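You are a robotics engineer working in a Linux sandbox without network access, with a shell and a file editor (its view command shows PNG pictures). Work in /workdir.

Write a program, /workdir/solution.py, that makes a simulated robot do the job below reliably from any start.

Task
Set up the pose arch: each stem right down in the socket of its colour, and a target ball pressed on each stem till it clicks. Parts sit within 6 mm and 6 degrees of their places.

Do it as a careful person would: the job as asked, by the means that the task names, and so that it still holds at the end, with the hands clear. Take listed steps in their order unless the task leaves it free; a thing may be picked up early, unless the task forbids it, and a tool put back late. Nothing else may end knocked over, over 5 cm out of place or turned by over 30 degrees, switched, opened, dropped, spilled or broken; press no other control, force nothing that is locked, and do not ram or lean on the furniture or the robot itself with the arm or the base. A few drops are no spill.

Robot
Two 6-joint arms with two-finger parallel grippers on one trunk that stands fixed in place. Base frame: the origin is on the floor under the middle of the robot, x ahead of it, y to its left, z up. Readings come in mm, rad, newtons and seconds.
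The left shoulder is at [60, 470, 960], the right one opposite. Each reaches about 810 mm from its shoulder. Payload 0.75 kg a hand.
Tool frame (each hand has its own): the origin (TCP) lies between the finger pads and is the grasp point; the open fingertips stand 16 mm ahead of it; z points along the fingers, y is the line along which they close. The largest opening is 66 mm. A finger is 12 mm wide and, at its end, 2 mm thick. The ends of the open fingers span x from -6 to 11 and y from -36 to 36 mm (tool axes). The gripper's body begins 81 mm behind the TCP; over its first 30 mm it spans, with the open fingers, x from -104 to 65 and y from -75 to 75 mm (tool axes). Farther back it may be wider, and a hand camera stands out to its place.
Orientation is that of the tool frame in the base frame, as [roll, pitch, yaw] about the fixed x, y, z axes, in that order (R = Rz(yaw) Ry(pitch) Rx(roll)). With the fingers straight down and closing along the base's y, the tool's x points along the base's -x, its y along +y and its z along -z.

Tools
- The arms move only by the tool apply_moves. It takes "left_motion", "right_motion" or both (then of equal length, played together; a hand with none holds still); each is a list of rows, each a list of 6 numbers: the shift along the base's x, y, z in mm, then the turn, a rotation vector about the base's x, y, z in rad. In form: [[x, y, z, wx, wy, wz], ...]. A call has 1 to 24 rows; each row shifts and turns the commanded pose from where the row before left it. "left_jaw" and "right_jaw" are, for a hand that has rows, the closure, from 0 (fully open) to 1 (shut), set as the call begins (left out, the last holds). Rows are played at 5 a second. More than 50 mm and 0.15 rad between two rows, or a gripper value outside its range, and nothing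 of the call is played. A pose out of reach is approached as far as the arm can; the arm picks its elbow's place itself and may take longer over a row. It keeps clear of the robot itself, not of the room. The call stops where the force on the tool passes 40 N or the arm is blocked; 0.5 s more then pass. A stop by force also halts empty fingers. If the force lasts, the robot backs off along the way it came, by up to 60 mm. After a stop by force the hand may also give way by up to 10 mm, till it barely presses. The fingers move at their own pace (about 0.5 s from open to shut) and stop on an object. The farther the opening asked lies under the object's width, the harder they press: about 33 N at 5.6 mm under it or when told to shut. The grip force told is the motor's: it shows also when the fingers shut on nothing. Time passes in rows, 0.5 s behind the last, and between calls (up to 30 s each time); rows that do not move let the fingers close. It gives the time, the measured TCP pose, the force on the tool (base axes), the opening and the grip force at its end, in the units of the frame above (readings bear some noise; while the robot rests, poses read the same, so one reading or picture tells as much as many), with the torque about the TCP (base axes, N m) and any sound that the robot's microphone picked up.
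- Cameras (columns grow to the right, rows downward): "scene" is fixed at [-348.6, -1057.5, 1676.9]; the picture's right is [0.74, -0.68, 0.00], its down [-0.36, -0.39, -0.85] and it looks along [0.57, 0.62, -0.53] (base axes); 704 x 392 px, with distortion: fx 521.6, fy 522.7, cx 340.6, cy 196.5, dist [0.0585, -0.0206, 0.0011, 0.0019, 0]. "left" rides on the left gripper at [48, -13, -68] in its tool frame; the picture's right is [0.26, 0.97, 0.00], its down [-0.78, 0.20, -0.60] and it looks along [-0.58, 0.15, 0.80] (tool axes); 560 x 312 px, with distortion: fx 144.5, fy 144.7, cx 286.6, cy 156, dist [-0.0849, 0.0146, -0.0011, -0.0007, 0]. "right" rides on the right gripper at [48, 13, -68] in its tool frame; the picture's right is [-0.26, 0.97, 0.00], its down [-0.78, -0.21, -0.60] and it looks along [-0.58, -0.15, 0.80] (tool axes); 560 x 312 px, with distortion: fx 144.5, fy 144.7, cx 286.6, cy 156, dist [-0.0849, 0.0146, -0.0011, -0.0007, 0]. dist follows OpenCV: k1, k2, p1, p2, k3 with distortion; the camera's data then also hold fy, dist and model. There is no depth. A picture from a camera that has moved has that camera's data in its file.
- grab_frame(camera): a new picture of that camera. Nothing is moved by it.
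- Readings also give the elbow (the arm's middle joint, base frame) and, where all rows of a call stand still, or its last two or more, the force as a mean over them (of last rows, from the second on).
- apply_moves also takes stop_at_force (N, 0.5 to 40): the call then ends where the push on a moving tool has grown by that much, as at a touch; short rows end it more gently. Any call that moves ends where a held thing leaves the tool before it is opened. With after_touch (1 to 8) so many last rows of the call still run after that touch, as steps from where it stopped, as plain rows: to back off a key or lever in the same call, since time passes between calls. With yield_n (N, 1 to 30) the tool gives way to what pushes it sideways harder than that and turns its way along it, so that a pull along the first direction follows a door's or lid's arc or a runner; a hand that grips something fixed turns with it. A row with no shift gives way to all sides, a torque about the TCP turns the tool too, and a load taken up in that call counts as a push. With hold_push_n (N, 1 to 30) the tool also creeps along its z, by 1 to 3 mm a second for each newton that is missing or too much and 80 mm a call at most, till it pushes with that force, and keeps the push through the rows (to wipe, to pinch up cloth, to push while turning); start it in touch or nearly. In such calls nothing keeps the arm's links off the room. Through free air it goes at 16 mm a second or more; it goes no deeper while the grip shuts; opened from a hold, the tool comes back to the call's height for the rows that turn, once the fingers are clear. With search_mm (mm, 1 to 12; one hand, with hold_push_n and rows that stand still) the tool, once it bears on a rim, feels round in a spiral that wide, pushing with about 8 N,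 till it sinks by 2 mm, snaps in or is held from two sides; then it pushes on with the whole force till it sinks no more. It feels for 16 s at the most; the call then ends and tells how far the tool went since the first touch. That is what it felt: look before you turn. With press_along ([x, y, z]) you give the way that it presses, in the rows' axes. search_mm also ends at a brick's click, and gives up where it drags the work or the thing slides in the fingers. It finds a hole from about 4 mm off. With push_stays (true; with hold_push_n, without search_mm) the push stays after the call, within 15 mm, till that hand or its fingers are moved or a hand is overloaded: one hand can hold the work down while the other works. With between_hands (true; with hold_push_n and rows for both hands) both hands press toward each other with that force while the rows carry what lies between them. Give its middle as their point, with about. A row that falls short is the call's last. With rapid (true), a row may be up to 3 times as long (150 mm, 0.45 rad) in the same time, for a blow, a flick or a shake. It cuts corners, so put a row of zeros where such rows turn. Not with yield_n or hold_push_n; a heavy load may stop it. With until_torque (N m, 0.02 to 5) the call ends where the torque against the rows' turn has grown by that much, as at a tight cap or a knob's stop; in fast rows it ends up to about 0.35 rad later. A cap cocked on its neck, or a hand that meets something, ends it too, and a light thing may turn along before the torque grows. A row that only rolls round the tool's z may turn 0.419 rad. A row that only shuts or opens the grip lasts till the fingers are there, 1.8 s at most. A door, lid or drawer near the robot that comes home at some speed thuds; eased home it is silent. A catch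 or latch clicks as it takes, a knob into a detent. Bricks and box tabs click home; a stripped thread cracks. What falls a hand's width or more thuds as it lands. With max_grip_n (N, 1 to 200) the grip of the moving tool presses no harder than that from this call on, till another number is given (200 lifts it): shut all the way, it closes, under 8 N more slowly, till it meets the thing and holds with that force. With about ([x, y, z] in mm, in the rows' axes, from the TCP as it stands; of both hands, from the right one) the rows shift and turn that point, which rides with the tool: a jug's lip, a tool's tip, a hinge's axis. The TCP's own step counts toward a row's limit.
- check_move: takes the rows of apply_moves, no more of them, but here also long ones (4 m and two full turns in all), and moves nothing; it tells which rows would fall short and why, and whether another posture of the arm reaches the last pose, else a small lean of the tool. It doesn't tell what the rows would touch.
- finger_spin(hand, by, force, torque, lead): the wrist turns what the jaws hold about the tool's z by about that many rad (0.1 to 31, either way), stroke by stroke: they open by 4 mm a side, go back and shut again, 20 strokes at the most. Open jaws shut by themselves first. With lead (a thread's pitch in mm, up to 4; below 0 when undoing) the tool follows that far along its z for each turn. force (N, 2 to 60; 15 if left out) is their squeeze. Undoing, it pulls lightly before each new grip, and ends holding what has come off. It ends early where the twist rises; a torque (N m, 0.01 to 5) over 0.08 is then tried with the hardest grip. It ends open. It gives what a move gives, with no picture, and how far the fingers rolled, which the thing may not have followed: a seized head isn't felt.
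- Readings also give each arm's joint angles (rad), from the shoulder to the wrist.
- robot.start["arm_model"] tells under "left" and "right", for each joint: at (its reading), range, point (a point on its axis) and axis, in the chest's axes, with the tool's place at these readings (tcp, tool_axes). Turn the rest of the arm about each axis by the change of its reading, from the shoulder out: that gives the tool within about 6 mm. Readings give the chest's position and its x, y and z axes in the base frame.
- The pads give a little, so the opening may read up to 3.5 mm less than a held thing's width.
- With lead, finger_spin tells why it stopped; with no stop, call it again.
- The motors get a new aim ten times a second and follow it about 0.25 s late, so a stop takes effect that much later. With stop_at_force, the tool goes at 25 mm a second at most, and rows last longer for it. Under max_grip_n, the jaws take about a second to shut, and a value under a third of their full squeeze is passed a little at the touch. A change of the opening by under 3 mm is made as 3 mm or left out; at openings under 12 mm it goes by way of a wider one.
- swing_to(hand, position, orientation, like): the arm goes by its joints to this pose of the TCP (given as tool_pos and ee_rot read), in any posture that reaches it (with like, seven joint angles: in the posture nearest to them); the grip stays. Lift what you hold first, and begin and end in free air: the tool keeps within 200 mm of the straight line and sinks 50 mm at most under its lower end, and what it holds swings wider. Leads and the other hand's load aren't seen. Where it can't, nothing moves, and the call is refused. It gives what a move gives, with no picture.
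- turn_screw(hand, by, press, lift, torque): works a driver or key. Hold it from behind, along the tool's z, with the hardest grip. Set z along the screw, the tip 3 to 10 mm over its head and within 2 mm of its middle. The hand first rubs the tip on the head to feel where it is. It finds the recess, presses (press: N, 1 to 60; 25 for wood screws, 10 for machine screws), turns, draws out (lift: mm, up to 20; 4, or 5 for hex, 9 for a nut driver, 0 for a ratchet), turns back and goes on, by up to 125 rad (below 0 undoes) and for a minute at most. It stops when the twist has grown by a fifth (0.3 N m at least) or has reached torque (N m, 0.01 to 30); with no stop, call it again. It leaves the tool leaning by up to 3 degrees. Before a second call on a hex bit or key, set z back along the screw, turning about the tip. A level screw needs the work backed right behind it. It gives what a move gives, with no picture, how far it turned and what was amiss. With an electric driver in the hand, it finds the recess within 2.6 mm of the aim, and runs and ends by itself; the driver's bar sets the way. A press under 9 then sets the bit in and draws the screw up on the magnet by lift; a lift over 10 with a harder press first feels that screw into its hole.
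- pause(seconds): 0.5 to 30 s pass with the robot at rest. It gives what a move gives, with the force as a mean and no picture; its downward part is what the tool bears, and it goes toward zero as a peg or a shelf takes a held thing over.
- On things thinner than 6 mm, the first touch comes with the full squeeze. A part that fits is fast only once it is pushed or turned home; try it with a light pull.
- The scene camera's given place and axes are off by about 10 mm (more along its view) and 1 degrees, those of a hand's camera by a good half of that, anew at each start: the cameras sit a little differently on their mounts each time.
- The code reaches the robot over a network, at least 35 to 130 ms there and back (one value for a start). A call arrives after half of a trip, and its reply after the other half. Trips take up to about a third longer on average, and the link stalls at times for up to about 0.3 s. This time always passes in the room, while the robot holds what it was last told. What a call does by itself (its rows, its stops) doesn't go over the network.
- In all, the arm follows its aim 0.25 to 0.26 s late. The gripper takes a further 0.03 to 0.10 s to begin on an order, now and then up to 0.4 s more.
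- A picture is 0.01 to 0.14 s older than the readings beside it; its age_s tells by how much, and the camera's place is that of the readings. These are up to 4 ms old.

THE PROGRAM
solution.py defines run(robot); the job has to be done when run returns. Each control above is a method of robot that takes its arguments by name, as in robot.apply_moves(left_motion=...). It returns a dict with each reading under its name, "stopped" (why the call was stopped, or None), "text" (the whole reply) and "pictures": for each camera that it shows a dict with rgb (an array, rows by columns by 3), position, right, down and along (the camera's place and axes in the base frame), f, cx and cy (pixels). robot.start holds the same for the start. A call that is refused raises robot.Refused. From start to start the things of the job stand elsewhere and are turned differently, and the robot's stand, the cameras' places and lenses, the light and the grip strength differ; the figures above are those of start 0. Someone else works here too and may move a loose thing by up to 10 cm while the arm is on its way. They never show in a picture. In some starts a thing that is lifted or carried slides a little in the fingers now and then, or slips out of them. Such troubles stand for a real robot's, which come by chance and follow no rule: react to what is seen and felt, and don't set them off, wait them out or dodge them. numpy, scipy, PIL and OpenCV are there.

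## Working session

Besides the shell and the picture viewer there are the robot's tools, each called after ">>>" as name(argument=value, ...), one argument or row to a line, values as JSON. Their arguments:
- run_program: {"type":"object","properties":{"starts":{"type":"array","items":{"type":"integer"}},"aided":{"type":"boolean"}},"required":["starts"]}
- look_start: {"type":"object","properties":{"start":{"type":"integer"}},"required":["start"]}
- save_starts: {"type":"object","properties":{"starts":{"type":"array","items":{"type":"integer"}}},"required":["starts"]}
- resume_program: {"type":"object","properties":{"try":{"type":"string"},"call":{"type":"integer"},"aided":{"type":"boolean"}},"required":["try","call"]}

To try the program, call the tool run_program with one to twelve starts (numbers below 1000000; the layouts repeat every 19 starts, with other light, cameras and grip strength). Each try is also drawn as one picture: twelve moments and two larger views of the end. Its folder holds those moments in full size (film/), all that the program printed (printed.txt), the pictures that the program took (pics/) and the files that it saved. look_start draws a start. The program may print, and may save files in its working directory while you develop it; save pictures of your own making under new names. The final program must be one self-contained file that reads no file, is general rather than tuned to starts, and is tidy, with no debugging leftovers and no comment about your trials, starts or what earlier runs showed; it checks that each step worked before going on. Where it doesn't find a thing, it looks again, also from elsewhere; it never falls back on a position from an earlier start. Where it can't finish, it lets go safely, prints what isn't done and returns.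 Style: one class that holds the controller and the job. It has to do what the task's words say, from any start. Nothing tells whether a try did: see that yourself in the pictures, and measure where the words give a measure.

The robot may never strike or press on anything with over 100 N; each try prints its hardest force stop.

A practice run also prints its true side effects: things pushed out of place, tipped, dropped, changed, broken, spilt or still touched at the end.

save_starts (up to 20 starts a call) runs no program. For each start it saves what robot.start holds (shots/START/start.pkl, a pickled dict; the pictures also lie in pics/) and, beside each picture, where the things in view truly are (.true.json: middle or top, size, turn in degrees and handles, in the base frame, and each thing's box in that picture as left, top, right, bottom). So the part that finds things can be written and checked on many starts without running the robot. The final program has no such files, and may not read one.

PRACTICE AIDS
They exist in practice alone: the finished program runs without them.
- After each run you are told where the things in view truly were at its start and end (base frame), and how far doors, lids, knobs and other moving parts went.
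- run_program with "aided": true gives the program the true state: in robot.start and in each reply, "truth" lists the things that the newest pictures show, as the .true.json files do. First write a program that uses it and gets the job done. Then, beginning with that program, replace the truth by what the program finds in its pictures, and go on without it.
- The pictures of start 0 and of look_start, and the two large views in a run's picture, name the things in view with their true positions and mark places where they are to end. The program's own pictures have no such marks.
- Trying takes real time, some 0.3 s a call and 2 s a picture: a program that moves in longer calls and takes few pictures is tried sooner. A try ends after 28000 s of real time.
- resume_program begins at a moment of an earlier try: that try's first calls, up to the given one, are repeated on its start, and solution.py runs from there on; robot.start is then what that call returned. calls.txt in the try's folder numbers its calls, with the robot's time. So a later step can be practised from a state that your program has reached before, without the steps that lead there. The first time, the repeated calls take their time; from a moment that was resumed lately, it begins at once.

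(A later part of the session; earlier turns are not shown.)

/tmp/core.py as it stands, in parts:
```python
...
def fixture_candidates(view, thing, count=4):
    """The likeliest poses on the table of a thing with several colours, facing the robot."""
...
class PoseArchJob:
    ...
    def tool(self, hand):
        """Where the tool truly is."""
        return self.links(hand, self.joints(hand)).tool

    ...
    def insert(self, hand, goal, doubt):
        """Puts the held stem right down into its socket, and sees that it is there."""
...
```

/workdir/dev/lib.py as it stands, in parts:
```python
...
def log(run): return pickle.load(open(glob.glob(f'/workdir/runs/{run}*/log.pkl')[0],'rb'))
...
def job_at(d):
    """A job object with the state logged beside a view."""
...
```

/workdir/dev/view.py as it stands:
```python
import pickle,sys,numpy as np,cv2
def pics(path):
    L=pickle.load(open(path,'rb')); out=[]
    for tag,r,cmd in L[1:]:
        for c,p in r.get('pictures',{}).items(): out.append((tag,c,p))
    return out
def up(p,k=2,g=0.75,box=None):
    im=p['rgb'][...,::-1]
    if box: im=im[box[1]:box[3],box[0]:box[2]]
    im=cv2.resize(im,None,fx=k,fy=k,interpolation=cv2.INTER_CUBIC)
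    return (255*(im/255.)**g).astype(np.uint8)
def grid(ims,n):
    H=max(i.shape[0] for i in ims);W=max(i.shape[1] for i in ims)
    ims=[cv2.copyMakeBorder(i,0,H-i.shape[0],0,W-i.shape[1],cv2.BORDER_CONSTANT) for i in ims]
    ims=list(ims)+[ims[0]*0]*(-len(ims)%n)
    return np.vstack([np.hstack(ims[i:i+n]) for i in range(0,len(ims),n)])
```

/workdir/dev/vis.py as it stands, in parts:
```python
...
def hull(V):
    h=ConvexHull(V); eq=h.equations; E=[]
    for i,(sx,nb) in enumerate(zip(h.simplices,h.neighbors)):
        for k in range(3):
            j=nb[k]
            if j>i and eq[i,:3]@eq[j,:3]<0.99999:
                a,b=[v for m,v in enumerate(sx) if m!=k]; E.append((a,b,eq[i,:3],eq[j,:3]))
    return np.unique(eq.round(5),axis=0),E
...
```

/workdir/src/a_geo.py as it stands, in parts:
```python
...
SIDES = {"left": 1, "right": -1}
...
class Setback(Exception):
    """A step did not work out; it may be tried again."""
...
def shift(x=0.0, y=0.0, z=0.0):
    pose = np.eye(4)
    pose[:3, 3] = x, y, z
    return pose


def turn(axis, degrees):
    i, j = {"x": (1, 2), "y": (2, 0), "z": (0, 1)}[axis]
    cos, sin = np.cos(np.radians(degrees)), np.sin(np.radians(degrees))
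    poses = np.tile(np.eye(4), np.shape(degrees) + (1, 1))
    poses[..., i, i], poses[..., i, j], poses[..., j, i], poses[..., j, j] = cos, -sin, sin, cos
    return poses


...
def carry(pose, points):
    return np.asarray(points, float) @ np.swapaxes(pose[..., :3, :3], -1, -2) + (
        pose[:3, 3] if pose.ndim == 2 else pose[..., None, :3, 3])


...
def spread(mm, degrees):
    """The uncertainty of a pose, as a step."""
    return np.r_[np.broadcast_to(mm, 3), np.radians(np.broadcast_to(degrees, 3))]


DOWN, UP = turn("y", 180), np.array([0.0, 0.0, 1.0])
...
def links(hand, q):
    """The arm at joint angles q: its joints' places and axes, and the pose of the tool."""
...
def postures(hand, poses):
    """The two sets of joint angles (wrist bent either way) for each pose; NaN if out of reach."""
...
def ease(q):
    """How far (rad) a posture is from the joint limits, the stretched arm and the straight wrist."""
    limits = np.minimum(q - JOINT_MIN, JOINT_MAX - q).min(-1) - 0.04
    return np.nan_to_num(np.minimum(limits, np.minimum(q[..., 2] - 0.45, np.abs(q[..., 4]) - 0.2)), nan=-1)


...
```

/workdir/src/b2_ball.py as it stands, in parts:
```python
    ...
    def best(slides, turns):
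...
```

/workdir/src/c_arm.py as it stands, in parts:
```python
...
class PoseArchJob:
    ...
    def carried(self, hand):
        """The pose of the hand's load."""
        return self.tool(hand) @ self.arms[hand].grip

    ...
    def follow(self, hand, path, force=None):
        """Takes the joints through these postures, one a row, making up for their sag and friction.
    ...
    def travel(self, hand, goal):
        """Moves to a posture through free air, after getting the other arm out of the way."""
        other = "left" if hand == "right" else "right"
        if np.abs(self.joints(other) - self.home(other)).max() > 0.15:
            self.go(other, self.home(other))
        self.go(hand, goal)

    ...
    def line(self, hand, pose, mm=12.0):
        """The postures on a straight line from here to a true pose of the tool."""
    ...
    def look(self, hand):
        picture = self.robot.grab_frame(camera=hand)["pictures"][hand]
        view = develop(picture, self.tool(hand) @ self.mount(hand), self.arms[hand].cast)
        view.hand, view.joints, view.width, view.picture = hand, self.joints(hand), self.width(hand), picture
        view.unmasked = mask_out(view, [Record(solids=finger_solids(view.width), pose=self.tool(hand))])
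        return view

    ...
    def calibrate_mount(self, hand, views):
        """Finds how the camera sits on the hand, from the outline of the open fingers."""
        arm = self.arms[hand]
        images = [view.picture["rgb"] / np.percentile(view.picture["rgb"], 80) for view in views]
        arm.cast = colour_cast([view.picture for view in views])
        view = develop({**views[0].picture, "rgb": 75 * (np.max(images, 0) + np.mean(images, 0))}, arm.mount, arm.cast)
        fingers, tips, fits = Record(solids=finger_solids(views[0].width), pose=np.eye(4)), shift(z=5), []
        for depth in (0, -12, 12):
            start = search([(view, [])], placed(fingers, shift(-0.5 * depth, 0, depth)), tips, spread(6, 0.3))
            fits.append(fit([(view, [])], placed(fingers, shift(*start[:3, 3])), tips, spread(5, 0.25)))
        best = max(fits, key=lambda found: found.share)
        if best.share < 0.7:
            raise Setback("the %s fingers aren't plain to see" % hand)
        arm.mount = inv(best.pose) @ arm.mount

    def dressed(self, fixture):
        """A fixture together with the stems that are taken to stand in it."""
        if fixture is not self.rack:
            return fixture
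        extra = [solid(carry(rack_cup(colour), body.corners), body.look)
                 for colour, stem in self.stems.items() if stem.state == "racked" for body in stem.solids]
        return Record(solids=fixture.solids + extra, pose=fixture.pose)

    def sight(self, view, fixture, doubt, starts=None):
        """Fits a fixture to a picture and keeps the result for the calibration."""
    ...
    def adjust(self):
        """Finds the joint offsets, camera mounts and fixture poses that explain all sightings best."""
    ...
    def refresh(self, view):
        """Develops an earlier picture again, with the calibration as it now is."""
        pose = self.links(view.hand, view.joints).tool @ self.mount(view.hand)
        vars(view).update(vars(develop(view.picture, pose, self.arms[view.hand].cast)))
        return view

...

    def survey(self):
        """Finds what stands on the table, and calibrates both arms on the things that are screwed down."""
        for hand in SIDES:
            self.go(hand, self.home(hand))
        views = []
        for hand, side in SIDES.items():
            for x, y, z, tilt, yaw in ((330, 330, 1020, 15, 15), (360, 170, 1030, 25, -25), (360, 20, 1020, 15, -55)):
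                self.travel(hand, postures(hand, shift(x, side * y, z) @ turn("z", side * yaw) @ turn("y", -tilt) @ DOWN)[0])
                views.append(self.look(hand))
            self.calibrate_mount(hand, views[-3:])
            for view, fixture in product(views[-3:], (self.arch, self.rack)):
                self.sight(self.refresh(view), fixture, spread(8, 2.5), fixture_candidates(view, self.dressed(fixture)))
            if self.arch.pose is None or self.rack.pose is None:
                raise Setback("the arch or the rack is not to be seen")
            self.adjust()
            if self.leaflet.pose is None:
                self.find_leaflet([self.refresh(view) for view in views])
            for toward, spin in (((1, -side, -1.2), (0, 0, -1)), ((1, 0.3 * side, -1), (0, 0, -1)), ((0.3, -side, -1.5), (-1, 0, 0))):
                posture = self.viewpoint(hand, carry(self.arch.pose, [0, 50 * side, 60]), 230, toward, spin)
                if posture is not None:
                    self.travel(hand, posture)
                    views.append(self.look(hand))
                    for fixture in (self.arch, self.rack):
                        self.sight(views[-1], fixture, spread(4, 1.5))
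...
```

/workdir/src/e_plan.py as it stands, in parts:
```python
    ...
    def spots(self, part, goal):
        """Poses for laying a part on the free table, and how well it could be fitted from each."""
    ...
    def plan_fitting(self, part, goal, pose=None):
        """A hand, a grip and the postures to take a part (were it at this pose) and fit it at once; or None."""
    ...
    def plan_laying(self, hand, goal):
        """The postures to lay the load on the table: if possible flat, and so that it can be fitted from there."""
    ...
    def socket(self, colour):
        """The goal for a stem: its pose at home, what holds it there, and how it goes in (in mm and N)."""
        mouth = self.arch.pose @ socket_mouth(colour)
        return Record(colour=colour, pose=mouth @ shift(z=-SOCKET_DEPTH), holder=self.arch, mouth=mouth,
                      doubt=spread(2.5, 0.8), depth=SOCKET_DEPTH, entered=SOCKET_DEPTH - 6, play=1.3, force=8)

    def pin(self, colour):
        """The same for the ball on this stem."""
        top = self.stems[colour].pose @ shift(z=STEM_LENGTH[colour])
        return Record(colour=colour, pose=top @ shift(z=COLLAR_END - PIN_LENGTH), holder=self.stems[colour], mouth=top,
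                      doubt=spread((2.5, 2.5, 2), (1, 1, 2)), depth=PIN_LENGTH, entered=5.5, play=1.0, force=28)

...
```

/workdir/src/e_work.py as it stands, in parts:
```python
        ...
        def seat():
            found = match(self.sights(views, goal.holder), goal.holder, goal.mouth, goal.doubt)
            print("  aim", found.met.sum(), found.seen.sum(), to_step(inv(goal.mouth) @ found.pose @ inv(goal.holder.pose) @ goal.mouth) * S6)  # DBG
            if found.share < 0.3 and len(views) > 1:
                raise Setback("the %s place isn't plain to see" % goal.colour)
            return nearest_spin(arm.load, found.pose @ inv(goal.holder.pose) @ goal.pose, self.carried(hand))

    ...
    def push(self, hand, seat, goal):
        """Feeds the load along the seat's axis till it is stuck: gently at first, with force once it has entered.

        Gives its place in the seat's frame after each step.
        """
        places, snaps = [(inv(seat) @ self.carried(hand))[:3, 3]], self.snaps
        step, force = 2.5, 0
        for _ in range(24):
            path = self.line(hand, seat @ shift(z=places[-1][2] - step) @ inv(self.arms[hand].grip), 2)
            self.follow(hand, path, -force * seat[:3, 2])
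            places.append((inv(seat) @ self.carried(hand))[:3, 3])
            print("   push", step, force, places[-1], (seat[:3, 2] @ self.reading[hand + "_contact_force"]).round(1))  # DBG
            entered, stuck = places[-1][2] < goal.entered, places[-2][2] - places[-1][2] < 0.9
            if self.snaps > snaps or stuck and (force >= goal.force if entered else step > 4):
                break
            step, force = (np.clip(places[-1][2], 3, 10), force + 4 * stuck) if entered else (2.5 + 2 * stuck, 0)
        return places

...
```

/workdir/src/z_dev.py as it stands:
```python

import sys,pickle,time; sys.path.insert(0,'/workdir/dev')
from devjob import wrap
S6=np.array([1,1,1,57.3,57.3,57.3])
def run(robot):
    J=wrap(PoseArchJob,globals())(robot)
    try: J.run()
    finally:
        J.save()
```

```bash
cd /workdir; cat src/e_find.py src/d_parts.py src/b2_ball.py
```

```text
    # --- finding loose parts

    def nearer_hand(self, point):
        return "left" if point[1] > self.arch.pose[1, 3] + 30 else "right"

    def look_at(self, point, distance, toward):
        """A picture of a point, taken about this way; none if no hand gets there."""
        for hand in sorted(SIDES, key=lambda hand: hand != self.nearer_hand(point)):
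            posture = self.viewpoint(hand, point, distance, toward)
            if posture is not None and self.arms[hand].load is None:
                self.travel(hand, posture)
                return [self.look(hand)]
        return []

    def sweep(self, near, count):
        """Yields up to so many pictures of the table, from one place after another, beginning near a point."""
        points = [carry(self.arch.pose, (x, y, BALL_RADIUS)) for x in (-190, -20) for y in range(-420, 451, 145)]
        points.sort(key=lambda point: norm(point - near))
        for toward, point in list(product(((0, 0, -1), (0.7, 0, -1)), points))[:count]:
            yield from self.look_at(point, 250, toward)

    def circle(self, point, distance):
        """Pictures of a point from three sides."""
        return [view for toward in ((0.45, 0.5, -1), (0.45, -0.5, -1), (-0.45, 0, -1))
                for view in self.look_at(point, distance, toward)]

    def notice_balls(self, view):
        """Notes the balls in a picture that aren't known yet, and tells if there are any."""
        eye, before = view.pose[:3, 3], len(self.balls)
        for place, merit in ball_candidates(view, self.table, self.blockers(view, self.balls)):
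            known = [norm(np.cross(ball.pose[:3, 3] - eye, unit(place - eye))) for ball in self.balls if ball.state != "held"]
            if merit > 0.72 and min(known, default=np.inf) > BALL_RADIUS and angle(eye - place, UP) < 55:
                self.balls.append(new_ball(place))
                print("  noticed", carry(inv(self.arch.pose), place), merit)  # DBG
        return len(self.balls) > before

    def orient(self, ball, view, centre):
        """Adds what a picture shows of a resting ball's collar to what is known of it, and gives its axis."""
        ball.evidence = ball.evidence + collar_evidence(view, centre, WAYS)
        lowest = centre[2] - self.table + COLLAR_END * WAYS[:, 2] - COLLAR_RADIUS * norm(WAYS[:, :2], axis=1)
        lying, standing = (np.exp(-0.5 * ((angle(WAYS, -UP) - tilt) / 4) ** 2) for tilt in (BALL_TILT, 0))
        resting = 4 * (lying + standing * (centre[2] > self.table + 21)) - np.abs(lowest - np.clip(lowest, -3, 12))
        return -likeliest(WAYS, ball.evidence + resting)

    def examine(self, ball):
        """Sees just how a ball lies; forgets it if it isn't there."""
        views = self.circle(ball.pose[:3, 3], 140)
        centre = locate_sphere(views, ball.pose[:3, 3], (6, 6, 6))
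        showing = [view for view in views if roundness(view, centre[None])[0] > 0.55]
        twins = [other for other in self.balls if other.state == "loose" and norm(other.pose[:3, 3] - centre) < 20]
        if len(showing) < 2 or twins:
            self.lose(ball)
        else:
            ball.evidence, ball.state = 0.0, "loose"
            for view in showing:
                ball.pose = pointing(centre, self.orient(ball, view, locate_sphere([view], centre, (1, 1, 1))))
            print("  examined", carry(inv(self.arch.pose), centre), "tilt", angle(ball.pose[:3, 2], UP).round(), "yaw", np.degrees(np.arctan2(-ball.pose[1, 2], -ball.pose[0, 2])).round(), len(showing), ball.evidence.max().round(1))  # DBG
        for view in views:
            self.notice_balls(view)

    def lose(self, part):
        """Notes that a part isn't at its known pose any more."""
        print("  lost", part.name, carry(inv(self.arch.pose), part.pose[:3, 3]))  # DBG
        self.last_seen, part.pose, part.state = carry(part.pose, part.hull.mean(0)), None, "lost"
        self.balls = [ball for ball in self.balls if ball is not part]

    def find_balls(self):
        """Makes sure of how the loose balls lie, and looks for those that are missing."""
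        views = self.sweep(self.last_seen, 28)
        while True:
            glimpsed = [ball for ball in self.balls if ball.state == "glimpsed"]
            if glimpsed:
                self.examine(glimpsed[0])
            elif len(self.balls) >= len(HUES) - self.balls_gone:
                return
            elif (view := next(views, None)) is None:
                self.balls_gone = len(HUES) - len(self.balls)
            else:
                self.notice_balls(view)

    def stem_points(self, views, stem, points):
        """The largest cluster of those points that show the stem's colour wherever they are in sight."""
        socket = Record(solids=[solid(carry(socket_mouth(stem.colour), box(32, 32, (-48, 4))))], pose=self.arch.pose)
        in_sight, shown = np.sum([painted(view, stem.colour, points, [socket, self.leaflet]) for view in views], 0)
        return largest_cluster(points[(shown == in_sight) & (shown >= min(len(views), 2))], STEM_LENGTH[stem.colour])

    def find_stem(self, stem):
        """Looks all over the table for a stem that has gone from its place."""
        ground = lattice(range(200, 800, 3), range(-650, 600, 3), self.table + 8).reshape(-1, 3)
        for view in self.sweep(self.last_seen, 28):
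            patch = self.stem_points([view], stem, ground[norm(ground - view.pose[:3, 3], axis=1) < 450])
            if len(patch) < 30:
                continue
            middle, views = patch.mean(0), [view]
            views += self.circle(middle, 190)
            space = lattice(range(-130, 131, 3), range(-130, 131, 3), range(2, 190, 3)).reshape(-1, 3)
            points = self.stem_points(views, stem, space + (*middle[:2], self.table))
            if len(points) < 60:
                continue
            middle, axis = points.mean(0), np.linalg.svd(points - points.mean(0), full_matrices=False)[2][0]
            fits = []
            for way, roll in product((1, -1), (0, 45)):
                pivot = pointing(middle, way * axis)
                start = pivot @ turn("z", roll) @ shift(z=(PIN_LENGTH - STEM_LENGTH[stem.colour]) / 2)
                fits.append(match(self.sights(views[1:], stem), placed(stem, start), pivot, spread((3, 3, 10), (4, 4, 20))))
            best = max(fits, key=lambda found: found.met[0] + 4 * found.met[1])
            print("  found", stem.name, [(f.met, f.seen) for f in fits], to_step(inv(self.arch.pose) @ best.pose) * S6)  # DBG
            if best.share > 0.5:
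                return self.settle(stem, best.pose)

    def settle(self, stem, pose):
        """Notes where a stem has come to rest."""
        home = self.socket(stem.colour).pose
        foot, top = carry(inv(home) @ pose, [(0, 0, 0), (0, 0, 60)])
        stem.pose, stem.state = pose, "loose"
        if foot[2] < 4 and norm(foot[:2]) < 6 and norm(top[:2]) < 6:
            sag = from_step(np.r_[0, 0, 0, np.radians(STEM_LEAN) * unit(np.cross(home[2, :3], UP))])
            stem.pose, stem.state = home @ shift(z=SOCKET_DEPTH / 2) @ sag @ shift(z=-SOCKET_DEPTH / 2), "seated"

    def locate(self, view, part):
        """Where a picture shows a part that should be about at its known pose; None if it isn't there."""
        if part.colour is None:
            centre = locate_sphere([view], part.pose[:3, 3], (4, 4, 1.2))
            return pointing(centre, self.orient(part, view, centre)) if roundness(view, centre[None])[0] > 0.55 else None
        if part.state == "racked":
            found = self.sight(view, self.rack, spread(2.5, 0.8))
            pose = part.pose if found is None else found.pose @ rack_cup(part.colour)
            spine = carry(pose, part.hull.reshape(-1, 4, 3).mean(1)[:-2])
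            in_sight, shown = painted(view, part.colour, spine, self.blockers(view, [part]))
            return pose if 2 * shown.sum() >= in_sight.sum() else None
        pivot = shift(*carry(part.pose, part.hull.mean(0)))
        found = match(self.sights([view], part), part, pivot, spread((5, 5, 1), (1, 1, 8)))
        print("  locate", found.met, found.seen)  # DBG
        return found.pose if found.share > 0.55 and found.count > 15 else None

# ------------------------------------------------------------------------ parts and grips

def grip_at(slant, depth, height=0.0, skew=0.0):
    """A part's pose in the tool: its lower end points toward the camera's side, slant degrees off the fingers."""
    return shift(PAD_X, 0, depth) @ turn("y", 180 + slant) @ turn("x", skew) @ shift(z=-height)


def new_stem(colour):
    """Like a ball, a stem has a list of grips; those of quality 0 only serve to lay it where it can be taken better."""
    length = STEM_LENGTH[colour]
    grips = [(grip_at(slant, depth, min(length - 22, 66)), 0.3 - 0.003 * abs(slant - 55) - 0.005 * (depth - 6))
             for slant in (35, 45, 57, 65, 75) for depth in (6, 13)]
    grips += [(grip_at(slant, 13, height), 0) for slant in (60, 90, 120) for height in (22, length / 2 - 4)]
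    return Record(name=colour + " stem", colour=colour, solids=stem_solids(colour), pose=None, state="racked",
                  hull=np.vstack([box(STEM_WIDTH, STEM_WIDTH, (z,)) for z in np.linspace(0, length, 12)]),
                  spins=turn("z", np.arange(0, 360, 90)), thickness=11.2, opening=32.0,
                  grips=np.array([grip for grip, _ in grips]), quality=np.array([quality for _, quality in grips]),
                  lying=shift(z=STEM_WIDTH / 2) @ turn("y", -90) @ shift(z=-length / 2))


def new_ball(centre):
    grips = [(grip_at(slant, depth, 0, skew), 0.3 - 0.003 * abs(slant - 70) - 0.008 * abs(skew) - 0.02 * (depth - 6.5))
             for slant in (38, 50, 62, 75, 88, 100) for depth, skew in ((6.5, 0), (9, 0), (9, -15), (9, 15))]
    grips += [(grip_at(slant, 9, 0, skew), 0) for slant in (-100, -75, -50, 20, 125) for skew in (0, -15, 15)]
    grips += [(grip_at(slant, 9, 0, skew), 0) for slant in (-75, 75) for skew in (-32, 32)]
    return Record(name="ball", colour=None, solids=ball_solids(), pose=shift(*centre), state="glimpsed", evidence=0.0,
                  hull=np.vstack([sphere(BALL_RADIUS, 40), cylinder(COLLAR_RADIUS, -COLLAR_END, -16)[::3]]),
                  spins=turn("z", np.arange(0, 360, 15)), thickness=26.5, opening=42.0,
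                  grips=np.array([grip for grip, _ in grips]), quality=np.array([quality for _, quality in grips]),
                  lying=shift(z=BALL_RADIUS) @ turn("y", -BALL_TILT))


def in_view(part, grip):
    """Whether the end that is to be fitted points to where the hand's camera can guide it."""
    way = -grip[:3, 2]
    return way[0] > 0.3 and way[2] > (-0.45 if part.colour is None else 0.1) and abs(way[1]) < 0.42


def way_out(part):
    """The way to lift a part: along its axis if it stands in something, else straight up."""
    return part.pose[:3, 2] if part.pose[2, 2] > 0.7 else UP


def nearest_spin(part, pose, like):
    """Of the poses that a part's symmetry makes equal to this one, the one that is turned most like another."""
    local = inv(pose) @ like
    degrees = np.degrees(np.arctan2(local[1, 0] - local[0, 1], local[0, 0] + local[1, 1]))
    return pose @ turn("z", degrees if part.colour is None else 90 * round(degrees / 90))


def centred(part, grip):
    """The grip once the closing pads have centred the part between them, and squared it if it is a stem."""
    if part.colour is not None:
        face = grip[:3, :2].T[np.argmax(np.abs(grip[1, :2]))]
        pads = shift(PAD_X, 0, 9)
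        grip = pads @ from_step(np.r_[0, 0, 0, np.cross(face, (0, np.sign(face[1]), 0))]) @ inv(pads) @ grip
    return shift(y=-grip[1, 3]) @ grip



def limb(view, centres, radii, count=24):
    """Rings of points round the lines of sight to these centres, indexed by centre, radius and direction."""
    sight = unit(centres - view.pose[:3, 3])
    sideways = unit(np.cross(sight, view.pose[:3, 1]))
    around = np.arange(count)[:, None] * 2 * np.pi / count
    ways = np.cos(around) * sideways[:, None] + np.sin(around) * np.cross(sight, sideways)[:, None]
    return centres[:, None, None] + np.array(radii)[:, None, None] * ways[:, None]


def roundness(view, centres):
    """How much each centre looks like that of a ball: 1 for a pale disc of its size on a plain ground."""
    pixels = project(view, limb(view, centres, BALL_RADIUS * np.array([0.35, 0.75, 1.3])))
    pale = sample(view.colours["pale"], pixels)
    return ((pale[:, :2].min(1) - pale[:, 2]) * in_frame(view, pixels[:, 2], 0)).mean(1)


def ball_candidates(view, table, blockers):
    """The places on the table where a picture shows something like a ball, each with its roundness."""
    places = lattice(range(200, 800, 3), range(-700, 600, 3), table + 17)[:, :, 0]
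    pixels = project(view, places)
    likely = (in_frame(view, pixels) & (norm(places - view.pose[:3, 3], axis=2) < 420)
              & (sample(view.colours["pale"], pixels) > 0.6))
    merit = np.zeros(likely.shape)
    merit[likely] = roundness(view, places[likely])
    peaks = (merit == maximum_filter(merit, 11)) & (merit > 0.3)
    clear = ~hidden(view, places[peaks], blockers)
    return list(zip(places[peaks][clear], merit[peaks][clear]))


def locate_sphere(views, centre, doubt):
    """The centre, within about doubt (mm along the base's axes), that best lays a ball on the pale discs."""
    mean, width, random = centre, np.array(doubt, float), np.random.default_rng(0)
    for _ in range(9):
        centres = mean + width * random.normal(size=(150, 3))
        merit = -0.01 * (((centres - centre) / doubt) ** 2).sum(1)
        for view in views:
            pixel = norm(centre - view.pose[:3, 3]) / view.focal[0]
            pixels = project(view, limb(view, centres, BALL_RADIUS + 1.3 * np.array([-pixel, pixel]), 48))
            pale = sample(view.colours["pale"], pixels)
            merit += ((pale[:, 0] - pale[:, 1]) * in_frame(view, pixels[:, 1], 0)).mean(1)
        best = centres[np.argsort(-merit)[:15]]
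        mean, width = best[:8].mean(0), 0.3 * width + best.std(0)
    return mean


def collar_evidence(view, centre, ways):
    """How much a picture shows a collar that points each of these ways from a ball's centre.

    The shiny collar is striped along its axis, and the stripes end where it does.
    """
    eye = view.pose[:3, 3] - centre
    facing = unit(eye - (ways @ eye)[:, None] * ways)
    across, along = np.linspace(-10, 10, 21), np.arange(13, COLLAR_END + 4.1)
    section = (across[:, None] * np.cross(ways, facing)[:, None]
               + np.sqrt(np.maximum(COLLAR_RADIUS ** 2 - across ** 2, 0))[:, None] * facing[:, None])
    points = section[:, :, None] + along[:, None] * ways[:, None, None]
    pixels = project(view, centre + points)
    off_limb = norm(np.cross(unit(points - eye), eye), axis=-1) - BALL_RADIUS
    in_front = (off_limb < -1.5) & (points @ eye > 0)
    free = ((off_limb > 1.5) | in_front) & in_frame(view, pixels) & (sample(view.unmasked, pixels) > 0.5)
    grey = np.sqrt(np.maximum(sample(cv2.GaussianBlur(view.grey, (0, 0), 0.6), pixels), 0.01))
    stripes = np.diff(grey, axis=1) * free[:, 1:] * free[:, :-1]
    side, beyond = (np.abs(stripes[..., part].sum(2)).sum(1) for part in (along < COLLAR_END, along > COLLAR_END + 1))
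    steps = np.abs(grey[..., 2:] - grey[..., :-2]) * free[..., 2:] * free[..., :-2]
    end = steps[:, np.abs(across) < COLLAR_RADIUS][..., along[1:-1] == COLLAR_END].sum((1, 2))
    cost = (free * (4 + 20 * in_front * sample(view.colours["pale"], pixels))).mean((1, 2))
    return (side - beyond) * norm(np.cross(ways, unit(eye)), axis=1) + 2 * end - cost


def mask_out(view, things):
    """A map that is 1 where none of these things, which are close to the camera, is in the picture."""
    mask = np.ones(view.grey.shape, np.float32)
    for thing in things:
        for body in thing.solids:
            pixels = project(view, carry(thing.pose, body.corners))
            cv2.fillConvexPoly(mask, cv2.convexHull(np.clip(pixels, -2000, 2000).round().astype(np.int32)), 0)
    return cv2.erode(mask, np.ones((5, 5)))


def likeliest(ways, evidence):
    """The mean of the ways round the best one."""
    near = angle(ways, ways[np.argmax(evidence)]) < 20
    return unit((near * np.exp(evidence - evidence.max())) @ ways)


def held_stem(sights, stem, grip):
    """The grip that pictures (with poses in the tool's frame) show for a stem that may have slid and turned."""
    pivot = pointing((PAD_X, 0, 9), grip[:3, 2] * (1, 0, 1))
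    near, far = (match(sights, placed(stem, grip), pivot, spread((0.2, 0.2, mm), (0.4, degrees, 0.5)))
                 for mm, degrees in ((5, 4), (8, 15)))
    return far if far.count > 1.15 * near.count + 4 * len(sights) else near


def held_ball(sights, ball, grip, down):
    """The same for a ball. Its distance can't be seen well, so a slide is taken to have gone downward."""
    def best(slides, turns):
        fits = []
        for slide, degrees in product(slides, turns):
            centre = grip[:3, 3] + slide
            pivot = pointing(centre, (centre - sights[0][0].pose[:3, 3]) * (1, 0, 1))
            start = shift(*centre) @ turn("y", degrees) @ shift(*-grip[:3, 3]) @ grip
            fits.append(fit(sights, placed(ball, start), pivot, spread((2, 0.2, 0.15), (0.8, 0.6, 0.8)), (4, 3, 2)))
            fits[-1].count -= 0.002 * abs(degrees) * fits[-1].count
        return max(fits, key=lambda found: found.count)

    stayed = best(np.outer((0, -1.5, 1.5), (0.86, 0, 0.5)), [0])
    if stayed.share > 0.7:
        return stayed
    slid = best(np.outer((0, 4, 7, 10), unit(down * (1, 0, 1))), (0, 12, -12, 25, -25, 40, -40))
    return slid if slid.count > 1.3 * stayed.count + 5 * len(sights) else stayed
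```

```bash
cd /workdir; cat dev/lib.py; ls runs | tail -12; ls /tmp/*.py
```

```text
import sys,pickle,time; sys.path.insert(0,'/workdir/dev')
import glob,os
src=''.join(open(f).read() for f in ['/workdir/src/a_geo.py','/workdir/src/b_vis.py']+sorted(glob.glob('/workdir/src/b2_*.py'))+['/workdir/src/d_parts.py','/workdir/src/c_arm.py']+sorted(glob.glob('/workdir/src/e_*.py')))
open('/tmp/core.py','w').write(src); sys.path.insert(0,'/tmp')
from core import *
from view import grid,up
np.set_printoptions(precision=2,suppress=True,linewidth=200)
S6=np.array([1,1,1,57.3,57.3,57.3])
def log(run): return pickle.load(open(glob.glob(f'/workdir/runs/{run}*/log.pkl')[0],'rb'))
def view_of(d):
    v=develop(d['picture'],d['pose'],d['cast'] if 'cast' in d else colour_cast([d['picture']])); v.hand=d['hand']; v.width=d['width']; v.tool=d['pose']@inv(d['mount']); v.picture=d['picture']; return v
def draw(v,things=(),k=2,bx=(130,0,430,220),B=()):
    im=up(v.picture,k,0.7)
    for th in things:
        for u in outline(v,th,list(B)).pixels: cv2.circle(im,tuple(((u+0.5)*k-0.5).round().astype(int)),1 if k>2 else 0,(255,255,0),-1)
    return im[bx[1]*k:bx[3]*k,bx[0]*k:bx[2]*k]
def show(ims,n,f='a'): cv2.imwrite(f'/workdir/v/{f}.png',grid(ims,n))
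def job_at(d):
    """A job object with the state logged beside a view."""
    J=PoseArchJob.__new__(PoseArchJob)
    class R: pass
    r=R(); r.start=pickle.load(open(sorted(glob.glob('/workdir/shots/*/start.pkl'))[0],'rb')); J.__init__(r)
    J.table=d['table']; J.arch.pose=d['arch']; J.rack.pose=d['rack']; J.plate.pose=d['arch']@shift(-140,-280); J.leaflet.pose=d['arch']@shift(160,-50)@turn('z',8)
    a=J.arms[d['hand']]; a.offsets=d['offsets']; a.mount=d['mount']; a.cast=d['cast']; a.grip=d['grip']
    J.joints=lambda hand: d['joints'] if hand==d['hand'] else J.home(hand)
    J.width=lambda hand: d['width'] if hand==d['hand'] else 66
    for n,s,p in d['things']:
        if n=='ball':
            b=new_ball(np.zeros(3)); b.pose,b.state=p,s; J.balls.append(b)
        else:
            b=J.stems[n.split()[0]]; b.pose,b.state=p,s
        if s=='held': a.load=b
    return J
012_start5
012_start7
013_start7
014_start13
015_start18
016_start5
017_start7
018_start18
019_start0
019_start13
019_start5
020_start5
/tmp/a.py
/tmp/b.py
/tmp/b1.py
/tmp/b2.py
/tmp/b3.py
/tmp/b4.py
/tmp/b5.py
/tmp/b6.py
/tmp/c1.py
/tmp/c2.py
/tmp/core.py
/tmp/k.py
/tmp/m.py
/tmp/q1.py
/tmp/q2.py
/tmp/q3.py
/tmp/q4.py
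/tmp/q5.py
/tmp/q6.py
/tmp/q7.py
/tmp/q8.py
/tmp/q9.py
/tmp/r.py
/tmp/t1.py
/tmp/v.py
```

```bash
cd /workdir; cat src/a_geo.py
```

```text
"""Sets up the pose arch: five stems into their sockets, then a target ball onto each stem.

Everything is found by fitting the known shapes of the parts to the pictures of the hand
cameras. The same pictures calibrate the arms. A part that no single hand can both fetch and
fit is laid on the table in between and taken up again.

Lengths are in mm. A pose is a 4 x 4 matrix; a step is a shift and a rotation vector.
"""
from contextlib import suppress
from itertools import product
from types import SimpleNamespace as Record

import cv2
import numpy as np
from numpy.linalg import inv, norm
from scipy.ndimage import gaussian_filter, gaussian_filter1d, maximum_filter
from scipy.optimize import least_squares
from scipy.spatial import ConvexHull, cKDTree
from scipy.spatial.transform import Rotation

# The robot.
SIDES = {"left": 1, "right": -1}
SHOULDER = np.array([60.0, 470.0, 960.0])
UPPER_ARM, ELBOW_BEND, FOREARM, HAND = 305.94, 0.1974, 300.0, 199.8
JOINT_MIN = np.array([-3.054, -1.815, 0.035, -3.054, -1.833, -3.054])
JOINT_MAX = np.array([3.054, 1.222, 3.107, 3.054, 2.199, 3.054])
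JOINT_SAG = np.array([0, 3.1, 3.1, 3.0, 3.0, 0]) * 1e-3  # rad for each N m of weight
JOINT_PLAY = np.array([5.0, 6.5, 8.0, 2.5, 3.0, 2.5]) * 1e-3  # rad, lost to friction
JOINT_PLAY_LOADED = np.array([0, 1.0, 0, 0, 0, 0]) * 1e-3  # and this for each N m
JOINT_STIFFNESS = np.array([43, 265, 227, 65, 140, 25])  # N m for each rad
JOINT_LEVER = np.array([550, 550, 400, 150, 200, 60])  # mm at the tool for each rad
WIDEST = 66.0
FINGERTIP = 15.25
PAD_X = 3.0

# The parts.
TABLE = 740.0
HUES = {"red": 0, "yellow": 47, "green": 137, "blue": 216, "purple": 280}
STEM_LENGTH = {"green": 124, "red": 84, "blue": 104, "purple": 84, "yellow": 104}  # in rack order
SOCKET_TILT = {"red": (-36, 0), "yellow": (-18, -18), "green": (0, 0), "blue": (18, -18), "purple": (36, 0)}
STEM_WIDTH, PIN_LENGTH, PIN_RADIUS, SOCKET_DEPTH = 11.9, 9.3, 3.0, 28.5
STEM_LEAN = 1.3  # degrees that it sags in a slanting socket
BALL_RADIUS, COLLAR_RADIUS, COLLAR_START, COLLAR_END = 14.0, 8.0, 11.6, 24.0
BALL_TILT = 75.0  # degrees off upright, when it lies on sphere and collar
PLATE_TOP = np.array([(-24, -132, 6), (24, -132, 6), (24, 132, 6), (-24, 132, 6)], float)  # of the balls' peg plate
LEAFLET_FACE = np.array([(0, -210, 0), (135, -210, 265), (135, 210, 265), (0, 210, 0)], float)


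class Setback(Exception):
    """A step did not work out; it may be tried again."""


# ---------------------------------------------------------------------------------- poses

def shift(x=0.0, y=0.0, z=0.0):
    pose = np.eye(4)
    pose[:3, 3] = x, y, z
    return pose


def turn(axis, degrees):
    i, j = {"x": (1, 2), "y": (2, 0), "z": (0, 1)}[axis]
    cos, sin = np.cos(np.radians(degrees)), np.sin(np.radians(degrees))
    poses = np.tile(np.eye(4), np.shape(degrees) + (1, 1))
    poses[..., i, i], poses[..., i, j], poses[..., j, i], poses[..., j, j] = cos, -sin, sin, cos
    return poses


def from_step(steps):
    steps = np.asarray(steps, float)
    poses = np.zeros(steps.shape[:-1] + (4, 4))
    poses[..., :3, :3] = Rotation.from_rotvec(steps[..., 3:]).as_matrix()
    poses[..., :3, 3], poses[..., 3, 3] = steps[..., :3], 1
    return poses


def to_step(poses):
    return np.concatenate([poses[..., :3, 3], Rotation.from_matrix(poses[..., :3, :3]).as_rotvec()], -1)


def carry(pose, points):
    return np.asarray(points, float) @ np.swapaxes(pose[..., :3, :3], -1, -2) + (
        pose[:3, 3] if pose.ndim == 2 else pose[..., None, :3, 3])


def unit(vectors):
    return vectors / (norm(vectors, axis=-1, keepdims=True) + 1e-12)


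def angle(a, b):
    return np.degrees(np.arccos(np.clip(np.sum(unit(a) * unit(b), -1), -1, 1)))


def pointing(place, axis):
    """A pose at a place whose z goes along an axis."""
    return from_step(np.r_[place, unit(np.cross(UP, axis) + (1e-9, 0, 0)) * np.radians(angle(UP, axis))])


def spread(mm, degrees):
    """The uncertainty of a pose, as a step."""
    return np.r_[np.broadcast_to(mm, 3), np.radians(np.broadcast_to(degrees, 3))]


DOWN, UP = turn("y", 180), np.array([0.0, 0.0, 1.0])


# ----------------------------------------------------------------------------- kinematics

def links(hand, q):
    """The arm at joint angles q: its joints' places and axes, and the pose of the tool."""
    a, bend = np.degrees(np.moveaxis(q, -1, 0)), np.degrees(ELBOW_BEND)
    base = shift(*SHOULDER * (1, SIDES[hand], 1)) @ turn("z", a[0])
    elbow = base @ turn("y", a[1] + bend) @ shift(z=UPPER_ARM)
    wrist = elbow @ turn("y", a[2] - bend) @ shift(z=FOREARM) @ turn("z", a[3])
    tool = wrist @ turn("y", a[4]) @ turn("z", a[5]) @ shift(z=HAND)
    joints = ((base, 2), (base, 1), (elbow, 1), (wrist, 2), (wrist, 1), (tool, 2))
    return Record(tool=tool, points=np.stack([frame[..., :3, 3] for frame, _ in joints], -2),
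                  axes=np.stack([frame[..., :3, axis] for frame, axis in joints], -2))


def postures(hand, poses):
    """The two sets of joint angles (wrist bent either way) for each pose; NaN if out of reach."""
    wrist = poses[..., :3, 3] - HAND * poses[..., :3, 2] - SHOULDER * (1, SIDES[hand], 1)
    span = norm(wrist, axis=-1)
    swing = np.arctan2(wrist[..., 1], wrist[..., 0])
    with np.errstate(invalid="ignore"):
        bend = np.arccos((span ** 2 - UPPER_ARM ** 2 - FOREARM ** 2) / (2 * UPPER_ARM * FOREARM))
    lean = np.arccos(wrist[..., 2] / span) - np.arctan2(FOREARM * np.sin(bend), UPPER_ARM + FOREARM * np.cos(bend))
    cs, ss, cp, sp = np.cos(swing), np.sin(swing), np.cos(lean + bend), np.sin(lean + bend)
    forearm = np.stack([cs * cp, ss * cp, -sp, -ss, cs, 0 * cs, cs * sp, ss * sp, cp], -1)
    m = forearm.reshape(span.shape + (3, 3)) @ poses[..., :3, :3]
    return np.stack([np.stack([swing, lean - ELBOW_BEND, bend + ELBOW_BEND,
                               np.arctan2(way * m[..., 1, 2], way * m[..., 0, 2]),
                               way * np.arccos(np.clip(m[..., 2, 2], -1, 1)),
                               np.arctan2(way * m[..., 2, 1], -way * m[..., 2, 0])], -1) for way in (1, -1)], -2)


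def nearest_posture(hand, pose, near):
    both = postures(hand, pose)
    return both[np.argmin(np.abs(both - near).sum(1))]


def ease(q):
    """How far (rad) a posture is from the joint limits, the stretched arm and the straight wrist."""
    limits = np.minimum(q - JOINT_MIN, JOINT_MAX - q).min(-1) - 0.04
    return np.nan_to_num(np.minimum(limits, np.minimum(q[..., 2] - 0.45, np.abs(q[..., 4]) - 0.2)), nan=-1)


def weight(hand, q):
    """The torque (N m) of the arm's own weight on each joint, for each of several postures."""
    arm = links(hand, q)
    masses = ((0.8, arm.points[:, 1:3].mean(1, keepdims=True), 1), (0.75, arm.points[:, 2:4].mean(1, keepdims=True), 2),
              (0.8, carry(arm.tool, [[-8, 0, -115]]), 5))
    return sum(kg * 9.81e-3 * (np.cross(centre - arm.points, [0, 0, -1]) * arm.axes).sum(2) * (np.arange(6) <= last)
               for kg, centre, last in masses)


# --------------------------------------------------------------------------------- shapes

def lattice(xs, ys, zs):
    """The points of a grid, indexed by x, y and z."""
    return np.stack(np.meshgrid(xs, ys, zs, indexing="ij"), -1).astype(float)


def box(x, y, z):
    """The corners of a box; each argument is a (from, to) pair or a centred size."""
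    return np.array(list(product(*[(-s / 2, s / 2) if np.isscalar(s) else s for s in (x, y, z)])), float)


def cylinder(radius, low, high):
    around = np.arange(24) * np.pi / 12
    return np.array([(radius * np.cos(a), radius * np.sin(a), z) for a in around for z in (low, high)])


def sphere(radius, count):
    z, around = (np.arange(count) + 0.5) * 2 / count - 1, np.arange(count) * np.pi * (3 - 5 ** 0.5)
    return radius * np.c_[np.sqrt(1 - z * z) * np.cos(around), np.sqrt(1 - z * z) * np.sin(around), z]


WAYS = sphere(1, 1500)


def solid(corners, look=None):
    """A convex body. Its look is a colour, 'dark', 'plain', or None if its edges are not to be used."""
    hull = ConvexHull(corners)
    face, corner = np.nonzero(hull.neighbors > np.arange(len(hull.neighbors))[:, None])
    normals = np.stack([hull.equations[face, :3], hull.equations[hull.neighbors[face, corner], :3]], 1)
    ends = corners[np.stack([hull.simplices[face, (corner + k) % 3] for k in (1, 2)], 1)]
    real = normals.prod(1).sum(1) < 0.99999
    centre = corners.mean(0)
    return Record(look=look, corners=corners, ends=ends[real], normals=normals[real], centre=centre,
                  radius=norm(corners - centre, axis=1).max(), planes=np.unique(hull.equations.round(5), axis=0))


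def socket_mouth(colour):
    """The pose of a socket's mouth on the arch, whose origin is on the table under its middle."""
    across, lean = SOCKET_TILT[colour]
    return shift(z=-148.2) @ turn("x", across) @ shift(z=210) @ turn("y", lean) @ shift(z=31.5)


def arch_solids():
    arc = np.linspace(-1, 1, 33) * np.arccos(158 / 209.9)
    body = np.array([(x, 209.9 * np.sin(a), 209.9 * np.cos(a) - 148.7) for x in (-25.9, 25.9) for a in arc])
    return [solid(box(118.5, 347.8, (0, 9.4)), "plain"), solid(body, "plain")] + [
        solid(carry(socket_mouth(colour), box(24.4, 24.4, (-44, 0))), colour) for colour in HUES]


def rack_cup(colour):
    """The pose of a stem's foot in the rack."""
    return shift(0, 45 * (list(STEM_LENGTH).index(colour) - 2), 6)


def rack_solids():
    return [solid(box(49.4, 249.4, (0, 6)), "plain")] + [
        solid(carry(rack_cup(colour), box(21.5, 21.5, (0, 19.8))), "plain") for colour in HUES]


def stem_solids(colour):
    """A stem has its origin in its foot and its z toward the pin."""
    shoulder = STEM_LENGTH[colour] - PIN_LENGTH
    return [solid(box(STEM_WIDTH, STEM_WIDTH, (0, shoulder)), colour),
            solid(cylinder(PIN_RADIUS, shoulder - 1, STEM_LENGTH[colour]), "plain")]


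def ball_solids():
    """A ball has its origin in the sphere's middle and its collar toward -z."""
    return [solid(sphere(BALL_RADIUS, 400), "plain"), solid(cylinder(COLLAR_RADIUS, -COLLAR_END, -COLLAR_START), "plain")]


def finger_section(z, width, side, margin=0.0):
    """The corners of a finger's cross-section at z, in the tool's frame."""
    levels = (-81, -30, FINGERTIP)
    x_low, x_high, inner, outer = (np.interp(z, levels, values) for values in (
        (-24, -17.6, -1.7), (24, 17.4, 8.25), (4.4, 4.4, 0), (44, 21.5, 1.9)))
    return box((x_low - margin, x_high + margin), side * (width / 2 + np.array([inner - margin, outer + margin])), (z,))


def finger_solids(width):
    """The fingers' front parts, whose shape is exact, and a generous hull of the rest."""
    return [solid(np.vstack([finger_section(z, width, side, margin) for z, margin in sections]), look)
            for side in (1, -1)
            for sections, look in ((((FINGERTIP, 0), (-24, 0)), "dark"), (((-21, 1), (-45, 5), (-81, 5)), None))]


def hand_points(width):
    """Points on the hand, each with the room that it needs."""
    fingers = np.vstack([finger_section(z, width, side) for side in (1, -1) for z in np.linspace(FINGERTIP, -81, 14)])
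    body = np.array(list(product(np.linspace(-35, 35, 5), np.linspace(-75, 75, 9), (-81, -111))) +
                    list(product(np.linspace(-104, 65, 11), (-28, 0, 28), (-81, -110, -140))) +
                    list(product((40, 62), (-30, -10, 10, 30), (-62,))), float)
    points = np.vstack([fingers, body])
    return points, np.interp(points[:, 2], (-81, 5, FINGERTIP), (8, 1, 0))


def distances(points, body, reach):
    """How far points lie outside a solid; right where this is under reach, else too little."""
    far = norm(points - body.centre, axis=1) - body.radius
    close = far < reach
    if len(body.planes) < 100 and close.any():
        far[close] = (points[close] @ body.planes[:, :3].T + body.planes[:, 3]).max(1)
    return far
```

```bash
cd /workdir; cat > /tmp/t2.py <<'E'
import sys; sys.path.insert(0,'/workdir/dev')
from lib import *
V,M=log('019_start0')
for d in V:
    if d['load'] and d['by'][0]=='take':
        J=job_at(d); h=d['hand']; part=J.arms[h].load
        goal=J.socket(part.colour) if part.colour else J.pin([c for c in ("green", "blue", "yellow", "purple", "red")][0])
        if part.colour is None: continue
        t=time.time()
        poses,onward=J.spots(part,goal)
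        stops=J.plan_laying(h,goal)
        pose=J.links(h,stops[0]).tool@J.arms[h].grip
        loc=inv(J.arch.pose)@pose
        mid=carry(loc,part.hull.mean(0))
        print(d['call'],part.name,h,'mid',mid,'axis',loc[:3,2],'onward max',onward.max().round(2),(onward>0).sum(),len(onward),'plan',J.plan_fitting(part,goal,pose) is not None,round(time.time()-t,1))
E
python /tmp/t2.py
```

```text
58 green stem left mid [-175.     35.     13.95] axis [-1.  0.  0.] onward max 0.3 145 156 plan True 0.2
86 yellow stem left mid [-215.     35.     13.95] axis [0.5  0.87 0.  ] onward max 0.3 115 184 plan True 0.2
123 red stem left mid [-215.    -35.     13.95] axis [ 0.  1. -0.] onward max 0.25 119 198 plan True 0.2
150 purple stem left mid [-215.    -70.      6.45] axis [-0.  1. -0.] onward max 0.28 109 198 plan True 0.2
169 purple stem right mid [-215.    -35.      6.45] axis [ 0. -1. -0.] onward max 0.25 112 198 plan True 0.2
199 purple stem right mid [-215.     35.     13.95] axis [ 0.5  -0.87 -0.  ] onward max 0.25 112 198 plan True 0.2
224 blue stem left mid [-215.    -70.      6.45] axis [-0.  1. -0.] onward max 0.29 105 184 plan True 0.2
244 blue stem right mid [-215.    -35.      6.45] axis [-0. -1. -0.] onward max 0.25 104 184 plan True 0.1
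```

```bash
cd /workdir; python - <<'E'
import re
def sub(f,a,b):
    s=open(f).read(); assert s.count(a)==1,(f,a,s.count(a)); open(f,'w').write(s.replace(a,b))
sub('src/b2_ball.py',"slid.count > 1.3 * stayed.count","slid.count > 1.5 * stayed.count")
# push: a stop ends it
sub('src/e_work.py','''            path = self.line(hand, seat @ shift(z=places[-1][2] - step) @ inv(self.arms[hand].grip), 2)
            self.follow(hand, path, -force * seat[:3, 2])
''','''            try:
                path = self.line(hand, seat @ shift(z=places[-1][2] - step) @ inv(self.arms[hand].grip), 2)
                self.follow(hand, path, -force * seat[:3, 2])
            except Setback as setback:
                print(setback)
                return places + [(inv(seat) @ self.carried(hand))[:3, 3]]
''')
# survey with look-again
sub('src/c_arm.py','''        if best.share < 0.7:
            raise Setback("the %s fingers aren't plain to see" % hand)
        arm.mount = inv(best.pose) @ arm.mount
''','''        if best.share > 0.7:
            arm.mount = inv(best.pose) @ arm.mount
        return best.share > 0.7
''')
sub('src/c_arm.py','''"""Finds how the camera sits on the hand, from the outline of the open fingers."""''','''"""Finds how the camera sits on the hand from the outline of the open fingers; tells if that worked."""''')
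sub('src/c_arm.py','''    def survey(self):
''','''    def get_bearings(self, hand):
        """Looks from one group of stations after another till the hand has seen the fixtures. Gives the pictures."""
        side, views = SIDES[hand], []
        for stations in STATIONS:
            for x, y, z, tilt, yaw in stations:
                self.travel(hand, postures(hand, shift(x, side * y, z) @ turn("z", side * yaw) @ turn("y", -tilt) @ DOWN)[0])
                views.append(self.look(hand))
            if self.calibrate_mount(hand, views):
                for view, fixture in product(views[-len(stations):], (self.arch, self.rack)):
                    self.sight(self.refresh(view), fixture, spread(8, 2.5), fixture_candidates(view, self.dressed(fixture)))
            if self.arch.pose is not None and self.rack.pose is not None and sum(s.hand == hand for s in self.sightings) > 1:
                self.adjust()
                return views
        raise Setback("the %s camera doesn't show the arch and the rack" % hand)

    def survey(self):
''')
sub('src/c_arm.py','''            for x, y, z, tilt, yaw in ((330, 330, 1020, 15, 15), (360, 170, 1030, 25, -25), (360, 20, 1020, 15, -55)):
                self.travel(hand, postures(hand, shift(x, side * y, z) @ turn("z", side * yaw) @ turn("y", -tilt) @ DOWN)[0])
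                views.append(self.look(hand))
            self.calibrate_mount(hand, views[-3:])
            for view, fixture in product(views[-3:], (self.arch, self.rack)):
                self.sight(self.refresh(view), fixture, spread(8, 2.5), fixture_candidates(view, self.dressed(fixture)))
            if self.arch.pose is None or self.rack.pose is None:
                raise Setback("the arch or the rack is not to be seen")
            self.adjust()
''','''            views += self.get_bearings(hand)
''')
sub('src/a_geo.py','''PAD_X = 3.0
''','''PAD_X = 3.0
# Where the left hand first looks from, and the right one mirrored: x, y, z, and tilt and yaw in degrees.
STATIONS = (((330, 330, 1020, 15, 15), (360, 170, 1030, 25, -25), (360, 20, 1020, 15, -55)),
            ((380, 60, 1040, 25, -30), (400, 250, 1030, 20, -45), (360, 400, 1020, 20, -15)),
            ((280, 280, 1000, 10, 0), (290, 120, 1020, 20, 10), (300, -40, 1040, 20, -30)))
''')
E
cat > /tmp/t3.py <<'E'
import sys; sys.path.insert(0,'/workdir/dev')
from lib import *
for h,side in SIDES.items():
  for st in STATIONS:
    for x,y,z,tilt,yaw in st:
        q=postures(h, shift(x, side * y, z) @ turn("z", side * yaw) @ turn("y", -tilt) @ DOWN)[0]; print(h,q,ease(q).round(2))
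E
python /tmp/t3.py; ./mk.sh z_dev.py
```

```text
left [-0.61 -0.29  2.03  0.21  1.23 -0.92] 0.93
left [-0.87 -0.03  1.77  0.21  1.01 -0.51] 0.81
left [-0.99  0.47  1.06  0.01  1.35 -0.03] 0.61
left [-0.98  0.29  1.31  0.21  1.15 -0.5 ] 0.86
left [-0.53 -0.06  1.78 -0.1   1.08  0.28] 0.88
left [-0.22 -0.38  2.13 -0.02  1.04  0.05] 0.84
left [-0.8  -0.29  2.08  0.13  1.22 -0.84] 0.94
left [-1.15  0.13  1.58  0.35  1.36 -1.38] 0.8
left [-1.21  0.57  0.84  0.22  1.46 -0.68] 0.39
right [ 0.61 -0.29  2.03 -0.21  1.23  0.92] 0.93
right [ 0.87 -0.03  1.77 -0.21  1.01  0.51] 0.81
right [ 0.99  0.47  1.06 -0.01  1.35  0.03] 0.61
right [ 0.98  0.29  1.31 -0.21  1.15  0.5 ] 0.86
right [ 0.53 -0.06  1.78  0.1   1.08 -0.28] 0.88
right [ 0.22 -0.38  2.13  0.02  1.04 -0.05] 0.84
right [ 0.8  -0.29  2.08 -0.13  1.22  0.84] 0.94
right [ 1.15  0.13  1.58 -0.35  1.36  1.38] 0.8
right [ 1.21  0.57  0.84 -0.22  1.46  0.68] 0.39
```

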